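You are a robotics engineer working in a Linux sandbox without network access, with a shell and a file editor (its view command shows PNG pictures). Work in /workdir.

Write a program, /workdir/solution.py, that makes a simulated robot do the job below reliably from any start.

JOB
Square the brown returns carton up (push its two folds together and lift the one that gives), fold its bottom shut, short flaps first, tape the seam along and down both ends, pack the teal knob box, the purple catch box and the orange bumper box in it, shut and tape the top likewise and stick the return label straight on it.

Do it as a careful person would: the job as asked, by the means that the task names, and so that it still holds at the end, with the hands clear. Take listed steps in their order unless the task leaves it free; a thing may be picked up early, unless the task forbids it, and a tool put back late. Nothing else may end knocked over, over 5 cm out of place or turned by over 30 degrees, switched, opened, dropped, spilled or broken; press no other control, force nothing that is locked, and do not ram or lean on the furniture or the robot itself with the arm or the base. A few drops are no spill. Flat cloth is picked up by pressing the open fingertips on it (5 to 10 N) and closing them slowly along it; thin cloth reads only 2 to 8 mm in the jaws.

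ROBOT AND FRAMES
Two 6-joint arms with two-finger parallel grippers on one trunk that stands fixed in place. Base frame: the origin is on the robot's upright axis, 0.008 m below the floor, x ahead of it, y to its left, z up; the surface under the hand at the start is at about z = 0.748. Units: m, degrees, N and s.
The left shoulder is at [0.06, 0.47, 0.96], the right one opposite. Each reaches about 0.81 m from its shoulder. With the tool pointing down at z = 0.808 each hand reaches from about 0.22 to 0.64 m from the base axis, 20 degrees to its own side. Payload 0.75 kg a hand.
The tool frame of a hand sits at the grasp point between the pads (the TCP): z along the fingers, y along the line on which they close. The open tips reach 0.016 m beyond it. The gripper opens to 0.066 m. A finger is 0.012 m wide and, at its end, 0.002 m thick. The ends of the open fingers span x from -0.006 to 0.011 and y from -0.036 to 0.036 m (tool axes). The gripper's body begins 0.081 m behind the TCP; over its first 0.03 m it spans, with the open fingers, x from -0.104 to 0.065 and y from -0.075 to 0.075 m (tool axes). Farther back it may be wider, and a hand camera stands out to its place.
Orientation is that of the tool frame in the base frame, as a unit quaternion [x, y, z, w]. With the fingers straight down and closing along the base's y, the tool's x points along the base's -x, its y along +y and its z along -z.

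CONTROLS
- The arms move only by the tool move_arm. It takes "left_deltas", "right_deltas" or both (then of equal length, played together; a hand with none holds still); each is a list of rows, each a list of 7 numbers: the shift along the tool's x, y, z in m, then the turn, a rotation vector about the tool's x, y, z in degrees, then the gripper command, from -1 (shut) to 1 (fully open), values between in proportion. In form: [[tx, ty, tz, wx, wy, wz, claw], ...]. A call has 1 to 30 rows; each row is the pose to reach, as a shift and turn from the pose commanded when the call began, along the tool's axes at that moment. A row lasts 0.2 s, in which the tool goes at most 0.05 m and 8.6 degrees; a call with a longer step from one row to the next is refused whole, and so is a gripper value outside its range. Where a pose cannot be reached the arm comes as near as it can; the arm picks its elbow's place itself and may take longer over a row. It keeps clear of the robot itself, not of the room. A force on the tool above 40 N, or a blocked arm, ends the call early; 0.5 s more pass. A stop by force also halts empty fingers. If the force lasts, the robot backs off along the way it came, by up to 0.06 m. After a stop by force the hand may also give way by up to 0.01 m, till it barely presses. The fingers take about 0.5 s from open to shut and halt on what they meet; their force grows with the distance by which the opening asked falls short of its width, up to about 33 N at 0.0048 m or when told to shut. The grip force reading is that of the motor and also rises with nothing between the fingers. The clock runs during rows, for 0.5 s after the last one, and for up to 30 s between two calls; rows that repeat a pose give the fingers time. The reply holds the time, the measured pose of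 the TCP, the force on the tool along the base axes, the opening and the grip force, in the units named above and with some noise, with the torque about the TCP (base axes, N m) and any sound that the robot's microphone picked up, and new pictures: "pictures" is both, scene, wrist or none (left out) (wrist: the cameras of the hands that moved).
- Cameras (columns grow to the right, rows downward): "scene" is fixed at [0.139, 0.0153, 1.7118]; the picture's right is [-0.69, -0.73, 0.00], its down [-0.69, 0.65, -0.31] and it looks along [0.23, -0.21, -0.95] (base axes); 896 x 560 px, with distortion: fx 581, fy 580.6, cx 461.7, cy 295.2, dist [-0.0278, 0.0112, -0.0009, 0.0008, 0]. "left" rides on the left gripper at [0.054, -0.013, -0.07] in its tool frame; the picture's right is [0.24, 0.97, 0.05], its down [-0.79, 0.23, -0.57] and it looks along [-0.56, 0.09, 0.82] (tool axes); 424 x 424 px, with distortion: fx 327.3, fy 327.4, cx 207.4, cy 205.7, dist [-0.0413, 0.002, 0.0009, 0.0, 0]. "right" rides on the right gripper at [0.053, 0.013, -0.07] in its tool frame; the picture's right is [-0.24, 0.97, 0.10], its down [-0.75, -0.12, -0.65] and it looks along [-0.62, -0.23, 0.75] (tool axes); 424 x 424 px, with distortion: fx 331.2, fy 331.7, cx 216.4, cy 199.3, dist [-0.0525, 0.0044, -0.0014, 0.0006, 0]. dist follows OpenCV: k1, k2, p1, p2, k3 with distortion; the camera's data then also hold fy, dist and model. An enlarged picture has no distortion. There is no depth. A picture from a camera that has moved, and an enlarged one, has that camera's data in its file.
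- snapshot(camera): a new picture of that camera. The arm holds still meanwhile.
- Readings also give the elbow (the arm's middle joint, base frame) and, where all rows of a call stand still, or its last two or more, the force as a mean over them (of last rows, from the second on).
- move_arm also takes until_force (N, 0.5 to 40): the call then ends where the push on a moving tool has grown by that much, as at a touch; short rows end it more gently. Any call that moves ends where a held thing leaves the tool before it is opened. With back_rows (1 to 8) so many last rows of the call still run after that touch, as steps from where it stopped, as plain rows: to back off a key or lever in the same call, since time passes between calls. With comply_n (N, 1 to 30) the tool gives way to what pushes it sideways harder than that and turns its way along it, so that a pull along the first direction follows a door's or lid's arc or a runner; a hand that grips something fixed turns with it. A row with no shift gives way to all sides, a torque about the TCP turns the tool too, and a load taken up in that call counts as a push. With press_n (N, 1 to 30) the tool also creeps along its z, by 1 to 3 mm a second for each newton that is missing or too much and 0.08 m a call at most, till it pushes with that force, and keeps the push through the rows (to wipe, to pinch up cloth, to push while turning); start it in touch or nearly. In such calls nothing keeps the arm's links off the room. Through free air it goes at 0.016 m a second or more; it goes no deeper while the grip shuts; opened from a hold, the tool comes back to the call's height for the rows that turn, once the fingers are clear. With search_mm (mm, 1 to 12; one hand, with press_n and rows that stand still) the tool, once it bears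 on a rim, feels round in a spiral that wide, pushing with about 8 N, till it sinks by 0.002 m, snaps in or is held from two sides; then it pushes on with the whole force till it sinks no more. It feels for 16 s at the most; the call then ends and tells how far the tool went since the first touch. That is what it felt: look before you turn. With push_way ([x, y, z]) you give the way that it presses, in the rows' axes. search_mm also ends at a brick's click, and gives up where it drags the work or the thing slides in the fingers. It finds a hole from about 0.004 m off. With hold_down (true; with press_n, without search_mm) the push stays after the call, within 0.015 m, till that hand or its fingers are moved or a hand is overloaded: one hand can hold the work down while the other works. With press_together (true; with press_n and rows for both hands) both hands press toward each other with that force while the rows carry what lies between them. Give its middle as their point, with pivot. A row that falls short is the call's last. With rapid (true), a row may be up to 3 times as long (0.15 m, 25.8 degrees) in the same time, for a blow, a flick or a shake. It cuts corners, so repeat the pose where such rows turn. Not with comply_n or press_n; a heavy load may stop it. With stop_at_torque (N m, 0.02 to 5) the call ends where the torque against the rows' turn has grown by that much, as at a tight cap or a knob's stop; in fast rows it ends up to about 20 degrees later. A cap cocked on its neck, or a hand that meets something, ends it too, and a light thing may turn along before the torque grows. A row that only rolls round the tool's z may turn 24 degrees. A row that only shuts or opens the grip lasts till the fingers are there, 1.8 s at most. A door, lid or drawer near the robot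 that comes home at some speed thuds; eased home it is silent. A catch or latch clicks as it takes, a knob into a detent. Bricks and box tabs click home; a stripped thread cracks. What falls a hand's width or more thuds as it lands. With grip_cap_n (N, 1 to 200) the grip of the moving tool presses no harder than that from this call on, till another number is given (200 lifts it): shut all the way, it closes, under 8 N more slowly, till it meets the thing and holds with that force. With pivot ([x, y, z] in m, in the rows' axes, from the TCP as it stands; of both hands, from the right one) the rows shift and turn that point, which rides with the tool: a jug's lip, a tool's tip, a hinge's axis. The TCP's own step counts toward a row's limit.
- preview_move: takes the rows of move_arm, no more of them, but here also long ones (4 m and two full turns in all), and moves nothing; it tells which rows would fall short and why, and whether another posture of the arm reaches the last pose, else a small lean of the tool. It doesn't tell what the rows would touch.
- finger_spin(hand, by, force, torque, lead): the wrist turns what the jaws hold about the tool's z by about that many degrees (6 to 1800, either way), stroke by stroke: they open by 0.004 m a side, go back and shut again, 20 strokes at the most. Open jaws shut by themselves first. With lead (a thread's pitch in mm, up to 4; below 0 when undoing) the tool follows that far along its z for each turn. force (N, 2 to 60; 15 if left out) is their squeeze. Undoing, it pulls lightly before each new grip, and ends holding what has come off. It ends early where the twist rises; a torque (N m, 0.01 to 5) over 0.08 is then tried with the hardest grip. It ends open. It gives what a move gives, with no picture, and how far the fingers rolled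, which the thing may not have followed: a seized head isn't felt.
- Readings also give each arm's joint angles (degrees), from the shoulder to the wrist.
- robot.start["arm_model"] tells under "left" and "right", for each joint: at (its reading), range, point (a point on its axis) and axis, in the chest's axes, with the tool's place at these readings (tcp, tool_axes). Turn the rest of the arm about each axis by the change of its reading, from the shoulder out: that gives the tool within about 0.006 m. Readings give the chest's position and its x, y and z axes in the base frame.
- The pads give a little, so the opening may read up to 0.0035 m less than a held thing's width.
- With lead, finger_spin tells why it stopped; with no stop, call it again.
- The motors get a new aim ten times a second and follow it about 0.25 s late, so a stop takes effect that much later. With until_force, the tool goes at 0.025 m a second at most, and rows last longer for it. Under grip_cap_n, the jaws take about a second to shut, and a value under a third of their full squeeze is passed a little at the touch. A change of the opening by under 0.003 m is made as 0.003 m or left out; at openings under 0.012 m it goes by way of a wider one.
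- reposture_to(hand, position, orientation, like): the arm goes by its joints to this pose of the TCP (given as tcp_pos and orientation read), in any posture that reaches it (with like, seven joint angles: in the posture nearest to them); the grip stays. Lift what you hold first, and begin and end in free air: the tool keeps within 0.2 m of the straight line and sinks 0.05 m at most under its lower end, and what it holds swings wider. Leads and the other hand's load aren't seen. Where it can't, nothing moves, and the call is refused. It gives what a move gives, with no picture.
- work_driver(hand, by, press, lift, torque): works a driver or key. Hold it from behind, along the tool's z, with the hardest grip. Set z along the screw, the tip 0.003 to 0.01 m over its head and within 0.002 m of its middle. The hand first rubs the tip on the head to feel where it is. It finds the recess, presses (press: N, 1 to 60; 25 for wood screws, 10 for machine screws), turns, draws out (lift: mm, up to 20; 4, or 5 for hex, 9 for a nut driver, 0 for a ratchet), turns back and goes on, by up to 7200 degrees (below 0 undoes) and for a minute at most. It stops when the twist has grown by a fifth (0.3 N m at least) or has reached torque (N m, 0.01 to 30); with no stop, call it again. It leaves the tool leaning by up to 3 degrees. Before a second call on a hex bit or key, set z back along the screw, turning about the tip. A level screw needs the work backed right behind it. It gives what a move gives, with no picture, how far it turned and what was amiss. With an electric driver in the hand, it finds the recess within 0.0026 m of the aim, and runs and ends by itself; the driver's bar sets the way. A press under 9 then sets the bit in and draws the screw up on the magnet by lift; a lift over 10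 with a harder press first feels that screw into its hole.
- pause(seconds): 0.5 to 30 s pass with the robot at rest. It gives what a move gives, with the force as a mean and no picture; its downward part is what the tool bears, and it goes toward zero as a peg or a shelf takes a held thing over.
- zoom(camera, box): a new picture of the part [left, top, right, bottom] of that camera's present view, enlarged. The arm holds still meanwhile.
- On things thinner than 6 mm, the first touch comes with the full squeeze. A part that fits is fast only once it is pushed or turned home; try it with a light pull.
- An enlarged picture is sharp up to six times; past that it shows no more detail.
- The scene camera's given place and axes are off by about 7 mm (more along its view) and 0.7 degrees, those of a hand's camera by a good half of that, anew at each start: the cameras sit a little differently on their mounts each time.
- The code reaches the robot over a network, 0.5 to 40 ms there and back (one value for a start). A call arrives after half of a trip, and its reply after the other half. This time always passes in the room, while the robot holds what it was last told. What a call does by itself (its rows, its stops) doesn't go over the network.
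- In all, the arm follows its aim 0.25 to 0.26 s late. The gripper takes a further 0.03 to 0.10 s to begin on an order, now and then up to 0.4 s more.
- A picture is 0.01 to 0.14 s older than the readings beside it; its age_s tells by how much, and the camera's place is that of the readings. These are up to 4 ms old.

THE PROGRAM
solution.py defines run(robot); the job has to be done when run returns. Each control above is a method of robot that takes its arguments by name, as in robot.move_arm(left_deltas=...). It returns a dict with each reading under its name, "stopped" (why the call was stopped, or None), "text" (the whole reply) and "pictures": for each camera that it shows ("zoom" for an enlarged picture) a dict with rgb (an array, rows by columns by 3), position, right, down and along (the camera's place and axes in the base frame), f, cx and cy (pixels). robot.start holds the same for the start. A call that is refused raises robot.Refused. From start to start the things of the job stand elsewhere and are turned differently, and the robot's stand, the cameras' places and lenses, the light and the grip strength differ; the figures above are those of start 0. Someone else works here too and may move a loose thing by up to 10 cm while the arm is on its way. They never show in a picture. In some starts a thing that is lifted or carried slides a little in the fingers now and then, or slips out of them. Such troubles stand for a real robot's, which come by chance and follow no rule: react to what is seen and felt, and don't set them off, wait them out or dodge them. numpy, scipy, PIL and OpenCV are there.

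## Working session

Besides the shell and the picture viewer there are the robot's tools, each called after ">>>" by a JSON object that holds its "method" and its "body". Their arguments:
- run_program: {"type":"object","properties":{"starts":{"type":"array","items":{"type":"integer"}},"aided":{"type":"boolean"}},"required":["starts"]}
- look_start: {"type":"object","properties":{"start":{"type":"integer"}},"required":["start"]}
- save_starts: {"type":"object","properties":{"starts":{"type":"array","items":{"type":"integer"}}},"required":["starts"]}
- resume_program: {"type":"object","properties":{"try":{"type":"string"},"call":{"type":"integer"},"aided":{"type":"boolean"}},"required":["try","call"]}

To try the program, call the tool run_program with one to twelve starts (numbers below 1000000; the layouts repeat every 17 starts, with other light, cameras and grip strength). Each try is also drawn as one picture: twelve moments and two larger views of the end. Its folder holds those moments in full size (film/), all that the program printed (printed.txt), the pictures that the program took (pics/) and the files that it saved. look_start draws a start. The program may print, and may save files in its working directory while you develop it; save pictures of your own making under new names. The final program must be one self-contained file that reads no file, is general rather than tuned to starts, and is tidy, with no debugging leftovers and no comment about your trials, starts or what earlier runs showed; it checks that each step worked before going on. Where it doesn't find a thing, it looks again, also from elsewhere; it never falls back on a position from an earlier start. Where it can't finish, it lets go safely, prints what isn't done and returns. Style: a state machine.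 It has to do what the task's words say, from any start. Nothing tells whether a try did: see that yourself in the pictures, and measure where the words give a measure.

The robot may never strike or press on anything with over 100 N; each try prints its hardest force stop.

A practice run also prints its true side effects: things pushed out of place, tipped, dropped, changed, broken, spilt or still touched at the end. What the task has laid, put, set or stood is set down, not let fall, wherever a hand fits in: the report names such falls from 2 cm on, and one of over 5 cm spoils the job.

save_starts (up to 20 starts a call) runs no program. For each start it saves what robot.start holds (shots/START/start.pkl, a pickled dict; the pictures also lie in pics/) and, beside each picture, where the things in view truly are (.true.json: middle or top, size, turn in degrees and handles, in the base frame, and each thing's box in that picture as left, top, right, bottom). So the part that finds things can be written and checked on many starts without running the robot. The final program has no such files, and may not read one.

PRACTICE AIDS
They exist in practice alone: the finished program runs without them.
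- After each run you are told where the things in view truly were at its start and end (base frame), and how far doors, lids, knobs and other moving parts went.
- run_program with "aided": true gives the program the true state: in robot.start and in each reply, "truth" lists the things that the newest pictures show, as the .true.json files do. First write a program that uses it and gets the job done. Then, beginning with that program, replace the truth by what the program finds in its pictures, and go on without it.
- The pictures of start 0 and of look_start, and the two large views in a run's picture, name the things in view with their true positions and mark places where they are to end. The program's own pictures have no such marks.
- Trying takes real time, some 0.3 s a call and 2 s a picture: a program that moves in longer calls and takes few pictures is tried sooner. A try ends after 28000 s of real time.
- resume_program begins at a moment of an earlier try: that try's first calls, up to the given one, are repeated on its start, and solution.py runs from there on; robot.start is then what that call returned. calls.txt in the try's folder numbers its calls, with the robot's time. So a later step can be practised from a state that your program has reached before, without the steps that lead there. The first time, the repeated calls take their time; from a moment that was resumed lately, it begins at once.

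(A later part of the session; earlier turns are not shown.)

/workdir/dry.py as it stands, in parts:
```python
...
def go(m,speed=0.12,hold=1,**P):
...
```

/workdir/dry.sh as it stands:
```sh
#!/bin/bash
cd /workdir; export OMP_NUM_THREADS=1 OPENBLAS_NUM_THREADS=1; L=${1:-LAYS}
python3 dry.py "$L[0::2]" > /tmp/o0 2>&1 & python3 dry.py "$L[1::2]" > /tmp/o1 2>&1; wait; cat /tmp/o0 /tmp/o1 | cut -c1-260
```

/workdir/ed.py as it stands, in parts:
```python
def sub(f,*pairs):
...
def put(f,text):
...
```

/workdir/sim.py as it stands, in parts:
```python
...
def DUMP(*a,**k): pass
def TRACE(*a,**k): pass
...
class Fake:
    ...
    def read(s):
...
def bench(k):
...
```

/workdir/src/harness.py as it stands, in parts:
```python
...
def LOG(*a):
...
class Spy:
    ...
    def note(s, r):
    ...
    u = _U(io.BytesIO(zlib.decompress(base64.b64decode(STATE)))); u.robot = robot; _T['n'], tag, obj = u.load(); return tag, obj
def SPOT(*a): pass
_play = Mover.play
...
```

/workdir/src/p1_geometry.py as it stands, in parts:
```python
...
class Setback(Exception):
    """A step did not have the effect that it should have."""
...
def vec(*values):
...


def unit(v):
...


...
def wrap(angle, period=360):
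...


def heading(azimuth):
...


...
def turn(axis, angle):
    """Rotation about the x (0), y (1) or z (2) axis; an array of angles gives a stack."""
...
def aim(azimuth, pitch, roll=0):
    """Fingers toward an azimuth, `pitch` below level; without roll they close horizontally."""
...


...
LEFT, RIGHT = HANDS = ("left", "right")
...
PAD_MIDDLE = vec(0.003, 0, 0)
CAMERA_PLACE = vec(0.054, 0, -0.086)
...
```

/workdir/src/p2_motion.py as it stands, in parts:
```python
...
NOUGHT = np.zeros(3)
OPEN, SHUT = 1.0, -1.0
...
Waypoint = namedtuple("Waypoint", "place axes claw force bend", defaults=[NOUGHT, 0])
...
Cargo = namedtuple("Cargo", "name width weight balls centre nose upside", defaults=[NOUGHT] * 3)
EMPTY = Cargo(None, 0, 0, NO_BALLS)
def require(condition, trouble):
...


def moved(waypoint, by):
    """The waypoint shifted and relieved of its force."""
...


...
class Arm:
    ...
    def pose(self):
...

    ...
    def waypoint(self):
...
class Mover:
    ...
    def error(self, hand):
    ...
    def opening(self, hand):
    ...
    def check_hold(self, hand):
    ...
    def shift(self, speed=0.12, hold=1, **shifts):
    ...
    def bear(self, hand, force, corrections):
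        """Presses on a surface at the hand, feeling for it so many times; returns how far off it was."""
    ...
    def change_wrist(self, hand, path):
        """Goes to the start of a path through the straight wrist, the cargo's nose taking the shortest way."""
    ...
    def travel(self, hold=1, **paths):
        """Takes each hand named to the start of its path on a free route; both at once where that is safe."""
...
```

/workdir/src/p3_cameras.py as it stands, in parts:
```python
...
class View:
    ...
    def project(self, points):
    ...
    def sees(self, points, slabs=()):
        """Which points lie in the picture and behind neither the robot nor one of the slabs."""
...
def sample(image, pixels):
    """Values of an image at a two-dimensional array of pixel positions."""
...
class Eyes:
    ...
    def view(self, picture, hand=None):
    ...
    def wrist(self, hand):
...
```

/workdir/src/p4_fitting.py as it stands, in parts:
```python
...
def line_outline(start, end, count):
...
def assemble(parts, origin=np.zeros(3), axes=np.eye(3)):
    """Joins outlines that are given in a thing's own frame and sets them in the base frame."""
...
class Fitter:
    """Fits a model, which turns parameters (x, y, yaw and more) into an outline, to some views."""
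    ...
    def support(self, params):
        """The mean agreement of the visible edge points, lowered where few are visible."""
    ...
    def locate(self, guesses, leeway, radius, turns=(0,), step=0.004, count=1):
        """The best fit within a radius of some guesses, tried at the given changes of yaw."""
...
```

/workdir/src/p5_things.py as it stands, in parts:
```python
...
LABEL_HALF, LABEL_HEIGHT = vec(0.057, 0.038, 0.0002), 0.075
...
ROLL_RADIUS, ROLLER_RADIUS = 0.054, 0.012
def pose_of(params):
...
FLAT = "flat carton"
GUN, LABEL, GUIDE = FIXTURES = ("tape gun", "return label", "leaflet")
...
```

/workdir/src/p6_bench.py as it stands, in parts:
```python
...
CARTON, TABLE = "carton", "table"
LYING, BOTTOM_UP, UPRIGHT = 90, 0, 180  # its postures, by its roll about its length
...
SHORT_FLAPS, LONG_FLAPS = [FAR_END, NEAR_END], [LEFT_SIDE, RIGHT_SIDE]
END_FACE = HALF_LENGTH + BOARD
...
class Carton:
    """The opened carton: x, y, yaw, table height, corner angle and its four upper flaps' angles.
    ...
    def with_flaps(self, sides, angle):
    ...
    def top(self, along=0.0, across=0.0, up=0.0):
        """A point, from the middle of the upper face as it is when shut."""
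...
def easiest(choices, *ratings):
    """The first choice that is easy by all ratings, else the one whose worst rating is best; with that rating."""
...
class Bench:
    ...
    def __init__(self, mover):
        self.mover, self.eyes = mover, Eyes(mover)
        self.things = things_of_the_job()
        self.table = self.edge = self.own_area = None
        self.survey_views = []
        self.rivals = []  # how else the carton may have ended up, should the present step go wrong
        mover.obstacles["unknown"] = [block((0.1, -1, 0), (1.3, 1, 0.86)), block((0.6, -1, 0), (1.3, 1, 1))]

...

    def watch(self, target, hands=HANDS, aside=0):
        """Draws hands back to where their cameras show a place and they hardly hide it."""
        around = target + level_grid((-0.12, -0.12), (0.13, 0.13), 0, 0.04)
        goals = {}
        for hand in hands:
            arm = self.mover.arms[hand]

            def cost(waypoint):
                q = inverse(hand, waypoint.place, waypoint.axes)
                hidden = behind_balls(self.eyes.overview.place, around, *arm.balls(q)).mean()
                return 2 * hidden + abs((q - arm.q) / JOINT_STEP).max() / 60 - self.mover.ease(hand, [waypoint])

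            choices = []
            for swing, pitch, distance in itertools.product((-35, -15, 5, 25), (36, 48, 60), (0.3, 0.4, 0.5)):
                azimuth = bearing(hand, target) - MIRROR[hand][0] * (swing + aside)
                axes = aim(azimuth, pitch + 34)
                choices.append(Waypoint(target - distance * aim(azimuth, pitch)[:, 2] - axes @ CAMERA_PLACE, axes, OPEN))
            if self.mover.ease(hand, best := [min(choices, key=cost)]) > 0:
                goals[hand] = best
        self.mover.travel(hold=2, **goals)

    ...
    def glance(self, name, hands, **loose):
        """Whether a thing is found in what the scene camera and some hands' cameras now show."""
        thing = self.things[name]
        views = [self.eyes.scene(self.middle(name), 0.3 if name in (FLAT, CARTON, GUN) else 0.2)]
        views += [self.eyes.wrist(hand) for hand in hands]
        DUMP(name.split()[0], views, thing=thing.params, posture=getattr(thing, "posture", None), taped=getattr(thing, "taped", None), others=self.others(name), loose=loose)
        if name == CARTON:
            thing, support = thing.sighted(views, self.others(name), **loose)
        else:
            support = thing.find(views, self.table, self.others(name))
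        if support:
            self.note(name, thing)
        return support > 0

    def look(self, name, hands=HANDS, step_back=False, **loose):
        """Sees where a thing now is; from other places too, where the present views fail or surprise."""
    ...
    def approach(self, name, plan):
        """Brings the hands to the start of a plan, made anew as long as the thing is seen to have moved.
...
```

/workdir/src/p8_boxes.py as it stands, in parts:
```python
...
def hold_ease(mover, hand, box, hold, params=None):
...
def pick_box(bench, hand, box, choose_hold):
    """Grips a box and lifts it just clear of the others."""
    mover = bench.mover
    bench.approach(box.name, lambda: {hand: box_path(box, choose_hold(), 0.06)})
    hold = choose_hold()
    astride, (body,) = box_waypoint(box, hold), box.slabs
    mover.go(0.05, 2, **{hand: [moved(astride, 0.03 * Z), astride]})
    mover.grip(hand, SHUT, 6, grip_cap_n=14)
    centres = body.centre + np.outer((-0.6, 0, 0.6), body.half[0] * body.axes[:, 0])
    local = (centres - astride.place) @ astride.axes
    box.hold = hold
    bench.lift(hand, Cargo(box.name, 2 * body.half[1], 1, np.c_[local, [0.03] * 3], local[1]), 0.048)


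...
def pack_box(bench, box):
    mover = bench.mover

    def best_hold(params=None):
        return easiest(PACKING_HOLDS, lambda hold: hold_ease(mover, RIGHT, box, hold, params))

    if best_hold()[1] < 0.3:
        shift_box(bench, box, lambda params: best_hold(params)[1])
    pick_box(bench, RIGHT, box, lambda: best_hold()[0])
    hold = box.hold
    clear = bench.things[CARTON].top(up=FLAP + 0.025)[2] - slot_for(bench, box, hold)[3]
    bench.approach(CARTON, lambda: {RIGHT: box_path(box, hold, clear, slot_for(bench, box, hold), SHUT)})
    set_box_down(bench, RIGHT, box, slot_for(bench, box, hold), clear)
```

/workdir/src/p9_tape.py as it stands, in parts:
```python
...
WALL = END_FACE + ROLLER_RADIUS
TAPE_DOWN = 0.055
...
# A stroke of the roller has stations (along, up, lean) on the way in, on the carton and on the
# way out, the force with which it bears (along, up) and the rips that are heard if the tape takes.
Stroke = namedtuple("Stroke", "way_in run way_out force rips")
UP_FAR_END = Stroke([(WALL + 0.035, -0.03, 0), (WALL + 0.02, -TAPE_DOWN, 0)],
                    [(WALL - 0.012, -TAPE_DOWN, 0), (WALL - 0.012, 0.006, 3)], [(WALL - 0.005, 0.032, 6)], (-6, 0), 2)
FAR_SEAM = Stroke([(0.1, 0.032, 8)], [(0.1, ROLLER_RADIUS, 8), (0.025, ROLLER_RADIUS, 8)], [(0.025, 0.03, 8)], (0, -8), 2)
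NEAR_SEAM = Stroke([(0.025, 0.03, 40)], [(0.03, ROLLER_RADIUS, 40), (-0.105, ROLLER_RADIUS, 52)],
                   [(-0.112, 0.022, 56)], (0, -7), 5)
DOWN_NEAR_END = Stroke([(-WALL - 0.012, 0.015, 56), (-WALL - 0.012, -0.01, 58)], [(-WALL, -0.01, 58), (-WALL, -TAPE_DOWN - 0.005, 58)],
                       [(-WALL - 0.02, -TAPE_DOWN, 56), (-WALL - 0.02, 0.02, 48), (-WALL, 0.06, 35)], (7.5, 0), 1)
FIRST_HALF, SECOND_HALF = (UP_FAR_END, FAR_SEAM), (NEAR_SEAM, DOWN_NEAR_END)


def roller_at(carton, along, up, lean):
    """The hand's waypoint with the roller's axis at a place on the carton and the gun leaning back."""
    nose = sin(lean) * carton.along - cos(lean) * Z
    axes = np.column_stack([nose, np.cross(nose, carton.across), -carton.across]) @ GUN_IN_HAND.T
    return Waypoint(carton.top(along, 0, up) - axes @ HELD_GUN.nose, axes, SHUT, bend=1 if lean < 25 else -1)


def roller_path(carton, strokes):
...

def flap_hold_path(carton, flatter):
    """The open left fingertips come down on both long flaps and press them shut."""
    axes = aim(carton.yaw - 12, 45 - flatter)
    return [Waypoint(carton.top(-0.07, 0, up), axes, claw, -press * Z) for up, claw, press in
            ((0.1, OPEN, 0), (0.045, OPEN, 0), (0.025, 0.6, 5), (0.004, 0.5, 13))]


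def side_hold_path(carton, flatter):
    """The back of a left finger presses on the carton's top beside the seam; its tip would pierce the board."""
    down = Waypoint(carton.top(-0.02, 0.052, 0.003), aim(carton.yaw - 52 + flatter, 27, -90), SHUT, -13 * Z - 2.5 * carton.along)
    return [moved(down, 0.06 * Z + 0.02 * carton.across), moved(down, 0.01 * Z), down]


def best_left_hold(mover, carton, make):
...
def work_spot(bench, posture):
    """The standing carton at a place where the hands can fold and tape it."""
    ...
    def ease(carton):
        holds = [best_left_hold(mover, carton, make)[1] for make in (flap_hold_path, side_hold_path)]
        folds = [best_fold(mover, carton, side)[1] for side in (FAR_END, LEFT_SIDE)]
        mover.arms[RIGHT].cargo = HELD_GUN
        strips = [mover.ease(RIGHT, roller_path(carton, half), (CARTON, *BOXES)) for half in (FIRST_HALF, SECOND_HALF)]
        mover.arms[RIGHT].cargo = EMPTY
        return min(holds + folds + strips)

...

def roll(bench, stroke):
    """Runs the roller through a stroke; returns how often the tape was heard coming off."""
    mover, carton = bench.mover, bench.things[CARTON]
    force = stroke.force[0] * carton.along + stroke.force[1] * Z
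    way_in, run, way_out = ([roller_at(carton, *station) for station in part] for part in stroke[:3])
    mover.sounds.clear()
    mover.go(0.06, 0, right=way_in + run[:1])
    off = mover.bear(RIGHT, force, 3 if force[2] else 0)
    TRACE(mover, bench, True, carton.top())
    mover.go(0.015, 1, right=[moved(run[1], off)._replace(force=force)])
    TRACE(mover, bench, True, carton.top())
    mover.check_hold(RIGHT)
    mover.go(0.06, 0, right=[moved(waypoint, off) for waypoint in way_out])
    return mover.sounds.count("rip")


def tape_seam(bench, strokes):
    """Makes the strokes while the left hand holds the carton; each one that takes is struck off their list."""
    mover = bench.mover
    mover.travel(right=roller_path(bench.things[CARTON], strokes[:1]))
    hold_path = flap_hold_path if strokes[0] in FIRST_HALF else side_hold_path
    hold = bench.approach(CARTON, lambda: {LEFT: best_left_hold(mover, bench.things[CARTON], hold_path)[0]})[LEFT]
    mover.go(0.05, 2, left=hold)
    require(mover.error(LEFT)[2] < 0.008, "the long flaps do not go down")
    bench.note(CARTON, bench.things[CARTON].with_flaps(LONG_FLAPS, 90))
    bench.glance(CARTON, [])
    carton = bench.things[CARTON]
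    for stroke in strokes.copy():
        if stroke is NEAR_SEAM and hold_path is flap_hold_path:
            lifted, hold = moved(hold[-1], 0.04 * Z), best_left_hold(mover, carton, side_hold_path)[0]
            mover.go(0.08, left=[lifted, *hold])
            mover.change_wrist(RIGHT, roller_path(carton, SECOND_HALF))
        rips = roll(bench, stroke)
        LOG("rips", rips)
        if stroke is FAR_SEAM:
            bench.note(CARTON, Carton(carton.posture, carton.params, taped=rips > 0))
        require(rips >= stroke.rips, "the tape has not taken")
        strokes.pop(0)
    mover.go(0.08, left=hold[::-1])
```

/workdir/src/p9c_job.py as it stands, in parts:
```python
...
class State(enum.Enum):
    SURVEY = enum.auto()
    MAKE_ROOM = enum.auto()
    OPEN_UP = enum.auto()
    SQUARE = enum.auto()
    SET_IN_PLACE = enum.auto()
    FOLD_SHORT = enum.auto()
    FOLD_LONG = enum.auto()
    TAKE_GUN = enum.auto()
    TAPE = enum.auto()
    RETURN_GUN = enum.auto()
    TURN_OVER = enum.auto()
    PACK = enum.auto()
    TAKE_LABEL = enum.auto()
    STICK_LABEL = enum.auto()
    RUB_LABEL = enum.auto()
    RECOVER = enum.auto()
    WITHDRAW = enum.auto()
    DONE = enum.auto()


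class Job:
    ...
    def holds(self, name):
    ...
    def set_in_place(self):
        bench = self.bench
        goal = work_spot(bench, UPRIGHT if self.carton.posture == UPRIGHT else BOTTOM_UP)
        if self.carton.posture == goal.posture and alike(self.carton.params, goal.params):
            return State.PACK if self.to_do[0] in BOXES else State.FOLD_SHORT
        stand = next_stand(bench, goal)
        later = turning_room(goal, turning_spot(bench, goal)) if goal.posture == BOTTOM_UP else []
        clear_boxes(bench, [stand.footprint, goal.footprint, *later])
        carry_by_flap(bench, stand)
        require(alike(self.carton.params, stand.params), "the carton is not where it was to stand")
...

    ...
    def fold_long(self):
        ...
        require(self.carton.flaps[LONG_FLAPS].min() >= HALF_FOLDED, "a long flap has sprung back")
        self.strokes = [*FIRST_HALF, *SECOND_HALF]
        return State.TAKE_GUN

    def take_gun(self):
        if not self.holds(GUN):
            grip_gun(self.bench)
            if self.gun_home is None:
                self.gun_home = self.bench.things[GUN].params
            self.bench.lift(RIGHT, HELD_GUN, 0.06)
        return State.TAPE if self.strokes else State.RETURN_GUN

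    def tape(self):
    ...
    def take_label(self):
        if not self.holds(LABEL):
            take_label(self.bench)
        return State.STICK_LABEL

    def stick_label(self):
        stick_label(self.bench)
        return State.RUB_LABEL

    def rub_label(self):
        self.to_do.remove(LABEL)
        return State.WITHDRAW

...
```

```bash
cd /workdir && cat > src/p9b_label.py <<'E'
# ---------------------------------------------------------------- the label

LABEL_GRIP = vec(-0.046, 0.026, 0)  # from its middle: the corner that overhangs the feeder
LABEL_ASIDE = 0.025  # from the seam to its middle, once it is stuck on
LABEL_IN_HAND = aim(-50, 0, 90).T
LABEL_DROOP = 38


def label_outline(params):
    """The label: x, y, yaw and z of the corner that is gripped, and how steeply its far end droops."""
    strips = LABEL_HALF[0] / 3 * turn(1, params[4] * (1 - np.linspace(1, 0, 6) ** 3))[..., 0]
    spine, side = np.cumsum([-LABEL_HALF[0] * X - LABEL_GRIP, *strips], axis=0), LABEL_HALF[1] * Y
    ends = [line_outline(end - side, end + side, 8) for end in spine[::6]]
    sides = [line_outline(start + by, end + by, 2) for start, end in zip(spine, spine[1:]) for by in (-side, side)]
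    return assemble(ends + sides, *pose_of(params))


LABEL_POINTS = label_outline(vec(0, 0, 0, 0, LABEL_DROOP)).points[::3] @ LABEL_IN_HAND.T
HELD_LABEL = Cargo(LABEL, 0, 0, np.c_[LABEL_POINTS, np.zeros(len(LABEL_POINTS))], upside=LABEL_IN_HAND[:, 2])


def sighted_label(bench, up, droop):
    """The label's parameters in the latest views, if they show it about so high over its place on the carton."""
    carton = bench.things[CARTON]
    x, y, z = label_hold(carton, up).place
    fitter = Fitter(label_outline, bench.views)
    fit = fitter.locate([vec(x, y, carton.yaw, z, share * droop) for share in (0.7, 1, 1.3)],
                        vec(0.01, 0.01, 4, droop / 10000, droop / 4), 0.021, range(-24, 25, 3), 0.003, 2)
    LOG("label", fit - (x, y, carton.yaw, z, 0), fitter.support(fit))
    return fit if fitter.support(fit) > 0.35 else None


def label_hold(carton, up):
    """The left hand with the label over its place."""
    return Waypoint(carton.top(*(LABEL_GRIP + (0, LABEL_ASIDE, up))), carton.axes @ LABEL_IN_HAND.T, SHUT)


def label_path(bench, swing, pitch):
    """The left fingers slide over the label's free corner, lift it off the feeder and bring it over the carton."""
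    origin, axes = bench.things[LABEL].pose
    grip = Waypoint(origin + axes @ LABEL_GRIP + LABEL_HEIGHT * Z, axes @ aim(swing - 50, pitch, 90), -0.2)
    back, over = -0.03 * axes @ heading(swing - 50), label_hold(bench.things[CARTON], 0.085)
    return [moved(grip, 1.5 * back + 0.08 * Z), moved(grip, back), grip,
            moved(grip, 0.125 * Z - 0.03 * axes[:, 0])._replace(claw=SHUT), over._replace(axes=turn(2, swing) @ over.axes)]


def take_label(bench):
    mover = bench.mover
    path = bench.approach(LABEL, lambda: {LEFT: easiest(
        (label_path(bench, swing, pitch) for pitch in (25, 32) for swing in (0, -10, 10)),
        lambda path: mover.ease(LEFT, path, (LABEL, "unknown")))[0]})[LEFT]
    mover.go(0.05, 2, left=path[:3])
    mover.grip(LEFT, SHUT, 3, grip_cap_n=200)
    mover.go(0.035, left=path[3:4])
    mover.arms[LEFT].cargo = HELD_LABEL
    TRACE(mover, bench, True, mover.arms[LEFT].pose[0])
    mover.go(0.08, left=path[4:])


def stick_label(bench):
    """The left hand lays the label on the carton, and lets go while the right fingertips hold its far end down."""
    mover = bench.mover
    mover.travel(left=[label_hold(bench.things[CARTON], 0.085)])
    for aside in (-30, 0, -55):
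        bench.watch(bench.things[CARTON].top(), [RIGHT], aside)
        carton = bench.look(CARTON, [RIGHT])
        if (hanging := sighted_label(bench, 0.085, LABEL_DROOP)) is not None:
            break
        mover.travel(left=[label_hold(carton, 0.085)])
    else:
        mover.arms[LEFT].cargo = EMPTY
        raise Setback("the label is not in the fingers")
    held, turned = mover.arms[LEFT].waypoint, turn(2, carton.yaw - hanging[2])
    low = Waypoint(label_hold(carton, 0.022).place + turned @ (held.place - pose_of(hanging)[0]) * (1, 1, 0), turned @ held.axes, SHUT)
    press = Waypoint(carton.top(0.038, LABEL_ASIDE - 0.01, 0.004), aim(carton.yaw + 110, 50), -0.4, -5 * Z)
    mover.travel(right=[moved(press, 0.08 * Z - 0.08 * carton.across)])
    mover.go(0.04, 2, left=[moved(low, 0.06 * Z), low])
    TRACE(mover, bench, True, carton.top())
    mover.go(0.05, 2, right=[moved(press, 0.03 * Z), moved(press, 0.005 * Z), press])
    TRACE(mover, bench, True, carton.top())
    mover.grip(LEFT, -0.5)
    mover.arms[LEFT].cargo = EMPTY
    mover.shift(0.04, left=-0.04 * low.axes[:, 2])
    mover.shift(left=0.08 * Z + 0.08 * carton.across)
    mover.shift(0.05, right=0.04 * Z)


def label_on_carton(bench):
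    """Looks where the label lies on the carton."""
    for aside in (0, -20, 20):
        bench.watch(bench.things[CARTON].top(), aside=aside)
        bench.look(CARTON)
        if (params := sighted_label(bench, 0.002, 0)) is not None:
            return params
    raise Setback("the label is not on the carton")


def rub_label(bench):
    """Presses the label down from end to end; returns by how many degrees it is askew."""
    corner, axes = pose_of(label_on_carton(bench))
    path = []
    for along in np.linspace(5, -5, 6) / 6 * LABEL_HALF[0]:
        hand = axes @ aim(0, 90)
        press = Waypoint(corner + axes @ (along * X - LABEL_GRIP) - hand @ PAD_MIDDLE, hand, 0.4, -7 * Z)
        path += [moved(press, 0.012 * Z), moved(press, NOUGHT), press, press, press, moved(press, 0.012 * Z)]
    path = [moved(path[0], 0.04 * Z), *path, moved(path[-1], 0.04 * Z)]
    bench.mover.travel(right=path)
    bench.mover.go(0.05, right=path)
    return wrap(label_on_carton(bench)[2] - bench.things[CARTON].yaw)


E
cat > _e.py <<'E'
from ed import *
sub('p8','if best_hold()[1] < 0.3:','if best_hold()[1] < 0.5:',
'''    hold = choose_hold()
    astride''','''    hold = choose_hold()
    require(hold_ease(mover, hand, box, hold) > -0.1, f"the {box.name} has come to lie out of the {hand} hand's reach")
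    astride''')
sub('p6','''    def watch(self, target, hands=HANDS, aside=0):
        """Draws hands back to where their cameras show a place and they hardly hide it."""''','''    def watch(self, target, hands=HANDS, aside=0, facing=Z):
        """Draws hands back to where their cameras show a place on a face and they hardly hide it."""''',
'''            def cost(waypoint):
''','''            def cost(waypoint):
                slant = max(0.55 - unit(waypoint.place + waypoint.axes @ CAMERA_PLACE - target) @ facing, 0)
''','return 2 * hidden + abs(','return 2 * hidden + 3 * slant + abs(',
'''        views += [self.eyes.wrist(hand) for hand in hands]
        DUMP''','''        self.views = views = views + [self.eyes.wrist(hand) for hand in hands]
        DUMP''',
'        self.survey_views = []\n','        self.survey_views = []\n        self.views = []  # of the latest look\n')
put('p2','''    def bear(self, hand, force, miss_of):
        """Presses on a surface at the hand, feeling for it by `miss_of`; returns how far off it was."""
        start, off = self.arms[hand].waypoint, NOUGHT
        for _ in range(3):
            self.go(0.04, 1, **{hand: [moved(start, off)._replace(force=force)]})
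            miss = miss_of()
            LOG("  bear", miss)
            if abs(miss) < 0.003:
                break
            off = off + miss * unit(force)
        return off
''')
sub('p9','''# way out, the force with which it bears (along, up) and the rips that are heard if the tape takes.
Stroke = namedtuple("Stroke", "way_in run way_out force rips")''','''# way out, the force with which it bears (along, up), the rips that are heard if the tape takes
# and the spots (along, up) where the tape is then seen.
Stroke = namedtuple("Stroke", "way_in run way_out force rips spots")''')
import re
t=open('src/p9_tape.py').read(); a=t.index('UP_FAR_END ='); b=t.index('def roller_at')
open('src/p9_tape.py','w').write(t[:a]+'''UP_FAR_END = Stroke([(WALL + 0.035, -0.03, 0), (WALL + 0.02, -TAPE_DOWN, 0)],
                    [(WALL - 0.008, -TAPE_DOWN, 0), (WALL - 0.008, 0.004, 3)], [(WALL - 0.002, 0.032, 6)],
                    (-6, 0), 2, [(END_FACE + 0.001, up) for up in (-0.015, -0.035)])
FAR_SEAM = Stroke([(0.097, 0.032, 8)], [(0.097, ROLLER_RADIUS, 8), (0.025, ROLLER_RADIUS, 8)], [(0.025, 0.03, 8)],
                  (0, -9), 2, [(along, 0.004) for along in (0.1, 0.08, 0.06, 0.04, 0.02)])
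NEAR_SEAM = Stroke([(0.025, 0.03, 40)], [(0.03, ROLLER_RADIUS, 40), (-0.108, ROLLER_RADIUS, 52)], [(-0.112, 0.026, 56)],
                   (0, -10.5), 5, [(-along, 0.004) for along in (0, 0.02, 0.04, 0.06, 0.08, 0.1)])
DOWN_NEAR_END = Stroke([(-WALL - 0.02, 0.022, 56), (-WALL - 0.02, -0.005, 57)], [(-WALL, -0.005, 58), (-WALL, -TAPE_DOWN, 58)],
                       [(-WALL - 0.025, -TAPE_DOWN + 0.005, 55), (-WALL - 0.025, 0.02, 48), (-WALL, 0.06, 35)],
                       (7, 0), 1, [(-END_FACE - 0.001, up) for up in (-0.015, -0.035)])
FIRST_HALF, SECOND_HALF = [UP_FAR_END, FAR_SEAM], [NEAR_SEAM, DOWN_NEAR_END]
STROKES = FIRST_HALF + SECOND_HALF


'''+t[b:])
put('p9','''def flap_hold_paths(carton):
    """Ways for the open left fingertips to come down on both long flaps and press them shut."""
    for along, pitch in itertools.product((-0.04, -0.055, -0.07), (45, 40, 35)):
        yield [Waypoint(carton.top(along, 0, up), aim(carton.yaw - 12, pitch), claw, -press * Z) for up, claw, press in
               ((0.1, OPEN, 0), (0.045, OPEN, 0), (0.025, 0.6, 5), (0.004, 0.5, 13))]
'''.replace('flap_hold_paths','flap_hold_path'))
put('p9','''def side_hold_path(carton):
    """Ways for the back of a left finger to press on the carton's top edge; its tip would pierce the board."""
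    for swing, pitch in itertools.product((52, 47, 42), (19, 22)):
        down = Waypoint(carton.top(-0.02, 0.052, 0.005), aim(carton.yaw - swing, pitch, -90), SHUT, -11 * Z - carton.along)
        yield [moved(down, 0.06 * Z + 0.02 * carton.across), moved(down, 0.01 * Z), down]
''')
put('p9','''def best_left_hold(mover, carton, ways):
    return easiest(ways(carton), lambda path: mover.ease(LEFT, path, (FLAT, CARTON)))
''')
put('p9','''def roll(bench, stroke):
    """Runs the roller through a stroke; returns how often the tape was heard coming off.

    On an end wall it bears hard enough once the gun twists in the jaws and prises them a little apart.
    """
    mover, carton = bench.mover, bench.things[CARTON]
    force = stroke.force[0] * carton.along + stroke.force[1] * Z
    way_in, run, way_out = ([roller_at(carton, *station) for station in part] for part in stroke[:3])
    mover.sounds.clear()
    mover.go(0.06, 0, right=way_in)
    prised = mover.opening(RIGHT) + 0.0012
    mover.go(0.06, 0, right=run[:1])
    if force[2]:
        off = mover.bear(RIGHT, force, lambda: -0.003 - mover.error(RIGHT)[2])
    else:
        off = mover.bear(RIGHT, force, lambda: 5 * (prised - mover.opening(RIGHT)))
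    TRACE(mover, bench, True, carton.top())
    require(off[2] > -0.02, "the roller has missed the carton")
    mover.go(0.015, 1, right=[moved(waypoint, off)._replace(force=force) for waypoint in run])
    TRACE(mover, bench, True, carton.top())
    mover.check_hold(RIGHT)
    mover.go(0.06, 0, right=way_out)
    return mover.sounds.count("rip")
''')
put('p9','''def tape_seam(bench, strokes):
    """Makes the strokes while the left hand holds the carton, and strikes each one off their list."""
    mover = bench.mover
    mover.travel(right=roller_path(bench.things[CARTON], strokes[:1]))
    ways = flap_hold_path if strokes[0] in FIRST_HALF else side_hold_path
    hold = bench.approach(CARTON, lambda: {LEFT: best_left_hold(mover, bench.things[CARTON], ways)[0]})[LEFT]
    mover.go(0.05, 2, left=hold)
    require(mover.error(LEFT)[2] < 0.008, "the long flaps do not go down")
    bench.rivals = [bench.things[CARTON]]
    bench.note(CARTON, bench.things[CARTON].with_flaps(LONG_FLAPS, 90))
    bench.glance(CARTON, [])
    for stroke in strokes.copy():
        if stroke is NEAR_SEAM and ways is flap_hold_path:
            lifted, hold = moved(hold[-1], 0.04 * Z), best_left_hold(mover, bench.things[CARTON], side_hold_path)[0]
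            mover.go(0.08, left=[lifted, *hold])
            mover.change_wrist(RIGHT, roller_path(bench.things[CARTON], SECOND_HALF))
        rips = roll(bench, stroke)
        LOG("rips", rips)
        if rips < stroke.rips:
            mover.go(0.06, 0, right=roller_path(bench.things[CARTON], [stroke])[:1])
            bench.glance(CARTON, [])
            rips += roll(bench, stroke)
            LOG("rips", rips)
        carton = bench.things[CARTON]
        if stroke is FAR_SEAM and not carton.taped:
            require(rips >= stroke.rips, "the tape has not taken")
            bench.note(CARTON, Carton(carton.posture, carton.params, taped=True))
        strokes.pop(0)
    mover.go(0.08, left=hold[::-1])
    bench.rivals = []


def tape_seen(carton, view, along, up):
    """Whether a view shows the carton more orange at a spot on the seam's line than to its sides."""
    spot = carton.top(along, 0, up)
    points = spot + np.multiply.outer([(-0.013, -0.006, 0.006, 0.013), (-0.055, -0.043, 0.043, 0.055)], carton.across)
    seen = view.sees(points, carton.slabs)
    if not seen.any(1).all() or unit(view.place - spot) @ (Z if up > 0 else np.sign(along) * carton.along) < 0.3:
        return False
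    tone = np.log(sample(view.rgb, view.project(points)) + 10.0)
    tape, board = (np.median(tints[shown]) for tints, shown in zip(tone[..., 0] - tone[..., 2], seen))
    SPOT(round(tape - board, 2))
    return tape - board > 0.25


def missing_strokes(bench):
    """Looks at the seam and at both ends; returns the strokes from the first to the last that has left no tape."""
    views = []
    for aside in (0, -20, 20):
        carton = bench.things[CARTON]
        for hand, end, swing in ((RIGHT, 1, -55), (LEFT, -1, 15)):
            bench.watch(carton.top(end * END_FACE), [hand], swing + aside, end * carton.along)
        carton = bench.look(CARTON)
        views += bench.views
        bare = [index for index, stroke in enumerate(STROKES) for spot in stroke.spots
                if not any(tape_seen(carton, view, *spot) for view in views)]
        LOG("bare", bare, SPOT())
        if not bare:
            return []
    return STROKES[bare[0]:bare[-1] + 1]
''')
t=open('src/p9_tape.py').read().replace('flap_hold_path','flap_holds').replace('side_hold_path','side_holds').replace('carton, make)[1] for make in','carton, ways)[1] for ways in'); open('src/p9_tape.py','w').write(t)
sub('p9c','    TURN_OVER = enum.auto()\n','    CHECK_TAPE = enum.auto()\n    TURN_OVER = enum.auto()\n','[*FIRST_HALF, *SECOND_HALF]','STROKES.copy()',
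'''            return State.TAKE_GUN
        self.gun_home = None
''','''            return State.TAKE_GUN
        return State.CHECK_TAPE

    def check_tape(self):
        if self.strokes:
            return State.TAKE_GUN
        self.strokes = missing_strokes(self.bench)
        require(not self.strokes, "some tape is missing")
        self.gun_home = None
''','''    def stick_label(self):
''','''    def stick_label(self):
        if not self.holds(LABEL):
            return State.TAKE_LABEL
''','''        if not self.holds(LABEL):
            take_label(self.bench)
''','''        take_label(self.bench)
''','''        self.to_do.remove(LABEL)
''','''        if abs(rub_label(self.bench)) < 5:
            self.to_do.remove(LABEL)
''')
E
sed -i 's/^def SPOT(\*a): pass/_S = []\ndef SPOT(*a):\n    if a: return _S.append(float(a[0]))\n    o = _S.copy(); _S.clear(); return o/' src/harness.py; sed -i 's/^def SPOT.*/def SPOT(*a): pass/' dry.py
cat >> sim.py <<'E'
def tape_seen(*a): return True
def sighted_label(b,up,droop):
    x,y,z=label_hold(b.things[CARTON],up).place; return vec(x,y,b.things[CARTON].yaw,z,droop)
E
./B DONE; grep -n "SPOT" src/p*.py; grep "^\[57[01]," runs/080_start14/readings.txt; ./dry.sh '[0,7,10,13,14,15]' | grep -v "robot s"
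```

```text
built
src/p9_tape.py:12:HANDIEST_SPOT = vec(0.345, -0.165, -33)  # x, y and yaw of the carton that suit both arms' reach best
src/p9_tape.py:78:    return nearest_stand(bench, HANDIEST_SPOT, posture, lambda place: [bearing(RIGHT, place) - 80],
src/p9_tape.py:177:    SPOT(round(tape - board, 2))
src/p9_tape.py:192:        LOG("bare", bare, SPOT())
[570, [0.4511, 0.1594, 0.9245], [6.0, -4.8, -6.7], 0.0, [0.2779, -0.4667, 1.041], [6.0, 0.3, 1.8], 0.0499]
LAYOUT 0
    spot work [  0.345  -0.165 -33.   ] 0.6
    spot next [  0.345  -0.17  -50.   ] 0.6
    spot turn [  0.435  -0.26  -67.   ] 0.6
    spot next [  0.345  -0.165 -33.   ] 0.6
    spot work [  0.36  -0.17 -35.  ] 0.6
    spot next [  0.36  -0.17 -35.  ] 0.6
    shift purp [-0.    -0.015  0.   ] 0.9 ('left', (0, 90, 0))
    shift oran [ 0.015 -0.015  0.   ] 1.0 ('left', (0, 90, 0))
LAYOUT 10
    drag [-0.069  0.012]
    shift teal [  0.03    0.045 -30.   ] 0.7 ('left', (0, 90, 0))
    OPEN_UP ['l: q3 54 q2=60@0 teal  3@3b3'] 0
    spot work [  0.435  -0.185 -42.765] 0.5
    spot next [  0.435  -0.185 -80.   ] 0.6
    spot turn [  0.465  -0.185 -55.   ] 0.6
    spot next [  0.435  -0.185 -42.765] 0.6
    spot work [  0.435  -0.155 -39.97 ] 0.6
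    spot next [  0.435  -0.155 -39.97 ] 0.6
    shift teal [ -0.045  -0.015 -90.   ] 0.7 ('left', (180, 90, 0))
    shift purp [ -0.165  -0.015 -60.   ] 0.9 ('left', (180, 70, 0))
    shift oran [ -0.03   -0.075 -90.   ] 0.6 ('left', (0, 90, 0))
LAYOUT 14
    drag [-0.03  -0.005]
    shift teal [-0.03   0.015 30.   ] 0.3 ('left', (180, 70, 0))
    spot work [  0.345  -0.165 -33.   ] 0.6
    spot next [  0.345  -0.165 -33.   ] 0.6
    spot turn [  0.42  -0.23 -67.  ] 0.6
    spot work [  0.36  -0.17 -35.  ] 0.6
    spot next [  0.36  -0.17 -35.  ] 0.6
    shift teal [-0.    -0.015  0.   ] 0.9 ('left', (180, 90, 0))
    shift purp [ -0.045  -0.075 -30.   ] 0.7 ('left', (0, 90, 9))
    shift oran [ -0.03  -0.03 -30.  ] 0.6 ('left', (0, 90, 0))
LAYOUT 7
    drag [-0.01   0.028]
    shift teal [-0.03   0.045 60.   ] 0.8 ('left', (0, 90, 0))
    shift purp [ 0.015  0.    30.   ] 1.0 ('left', (180, 70, 0))
    spot work [  0.42   -0.17  -40.194] 0.6
    spot next [  0.42   -0.125 -50.   ] 0.6
    spot turn [  0.465  -0.185 -55.   ] 0.6
    spot next [  0.42   -0.17  -40.194] 0.6
    shift teal [-0.   -0.03 60.  ] 0.9 ('left', (0, 90, 0))
    shift purp [ -0.105  -0.045 -60.   ] 0.7 ('left', (180, 70, 0))
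    shift oran [ -0.045  -0.12  -30.   ] 0.7 ('left', (0, 90, 0))
LAYOUT 13
    drag [-0.015  0.003]
    shift oran [ 0.03   0.015 30.   ] 0.6 ('left', (0, 90, 0))
    OPEN_UP ['l: q3 68 q2=54@0 orang -1@0b2'] 0
    SQUARE ['l: q3 69 q2=53@0 orang 2@0b2'] 0
    spot work [  0.405  -0.17  -38.991] 0.6
    spot next [  0.405  -0.23  -50.   ] 0.6
    spot turn [  0.465  -0.185 -55.   ] 0.6
    spot next [  0.405  -0.17  -38.991] 0.6
    shift teal [-0.045 -0.045 60.   ] 0.3 ('left', (180, 90, 0))
    shift purp [-0.165  0.015  0.   ] 0.5 ('left', (180, 70, -9))
    PACK ['l: q3 74 q2=48@1 retur -0@1b2'] 9
    shift oran [-0.015  0.    30.   ] 0.7 ('left', (0, 90, 0))
LAYOUT 15
    drag [-0.015  0.003]
    shift teal [0.03  0.045 0.   ] 0.1 ('right', (0, 90, 0))
    OPEN_UP ['l: q3 71 q2=53@0 teal  -3@3b3'] 0
    SQUARE ['l: q3 73 q2=51@0 teal  -0@0b2'] 0
    spot work [  0.33  -0.2  -35.  ] 0.6
    spot next [  0.39  -0.2  -50.  ] 0.4
    spot turn [  0.375  -0.2   -80.   ] 0.4
    shift teal [ -0.06    0.015 -60.   ] 0.0 ('right', (180, 90, 0))
    shift purp [0.045 0.    0.   ] 0.2 ('left', (180, 70, -9))
    SET_IN_PLACE ['l: q3 95 q2=38@1 retur -10@0b18'] 49
    spot work [  0.36   -0.185 -36.469] 0.6
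    spot next [  0.36   -0.185 -36.469] 0.6
    spot turn [  0.375  -0.215 -80.   ] 0.6
    spot work [  0.375  -0.17  -36.397] 0.6
    spot next [  0.375  -0.17  -36.397] 0.6
    shift teal [  0.06   0.06 -30.  ] 0.7 ('left', (180, 90, -9))
    shift purp [ -0.045   0.    -60.   ] 0.6 ('left', (180, 70, -9))
    PACK ['l: q3 95 q2=38@1 retur -0@1b2'] 1
    shift oran [0.03 0.   0.  ] 0.9 ('left', (0, 90, -9))
    PACK ['l: q3 61 q6=-169@0 shoul -0@1b3'] 1
    TAPE ['l: q3 66 q2=51@3 orang 4@3b0 WIND'] 1
```

```bash
cd /workdir && cat > _e.py <<'E'
from ed import *
sub('p9c','''        goal = work_spot(bench, UPRIGHT if self.carton.posture == UPRIGHT else BOTTOM_UP)
''','''        posture = UPRIGHT if self.carton.posture == UPRIGHT else BOTTOM_UP
        if self.work_spot is None or self.work_spot.posture != posture:
            self.work_spot = work_spot(bench, posture)
        goal = self.work_spot
''','''        self.gun_home = None
        self.interrupted''','''        self.work_spot = self.gun_home = None
        self.interrupted''')
E
./B DONE
```

```text
built
```

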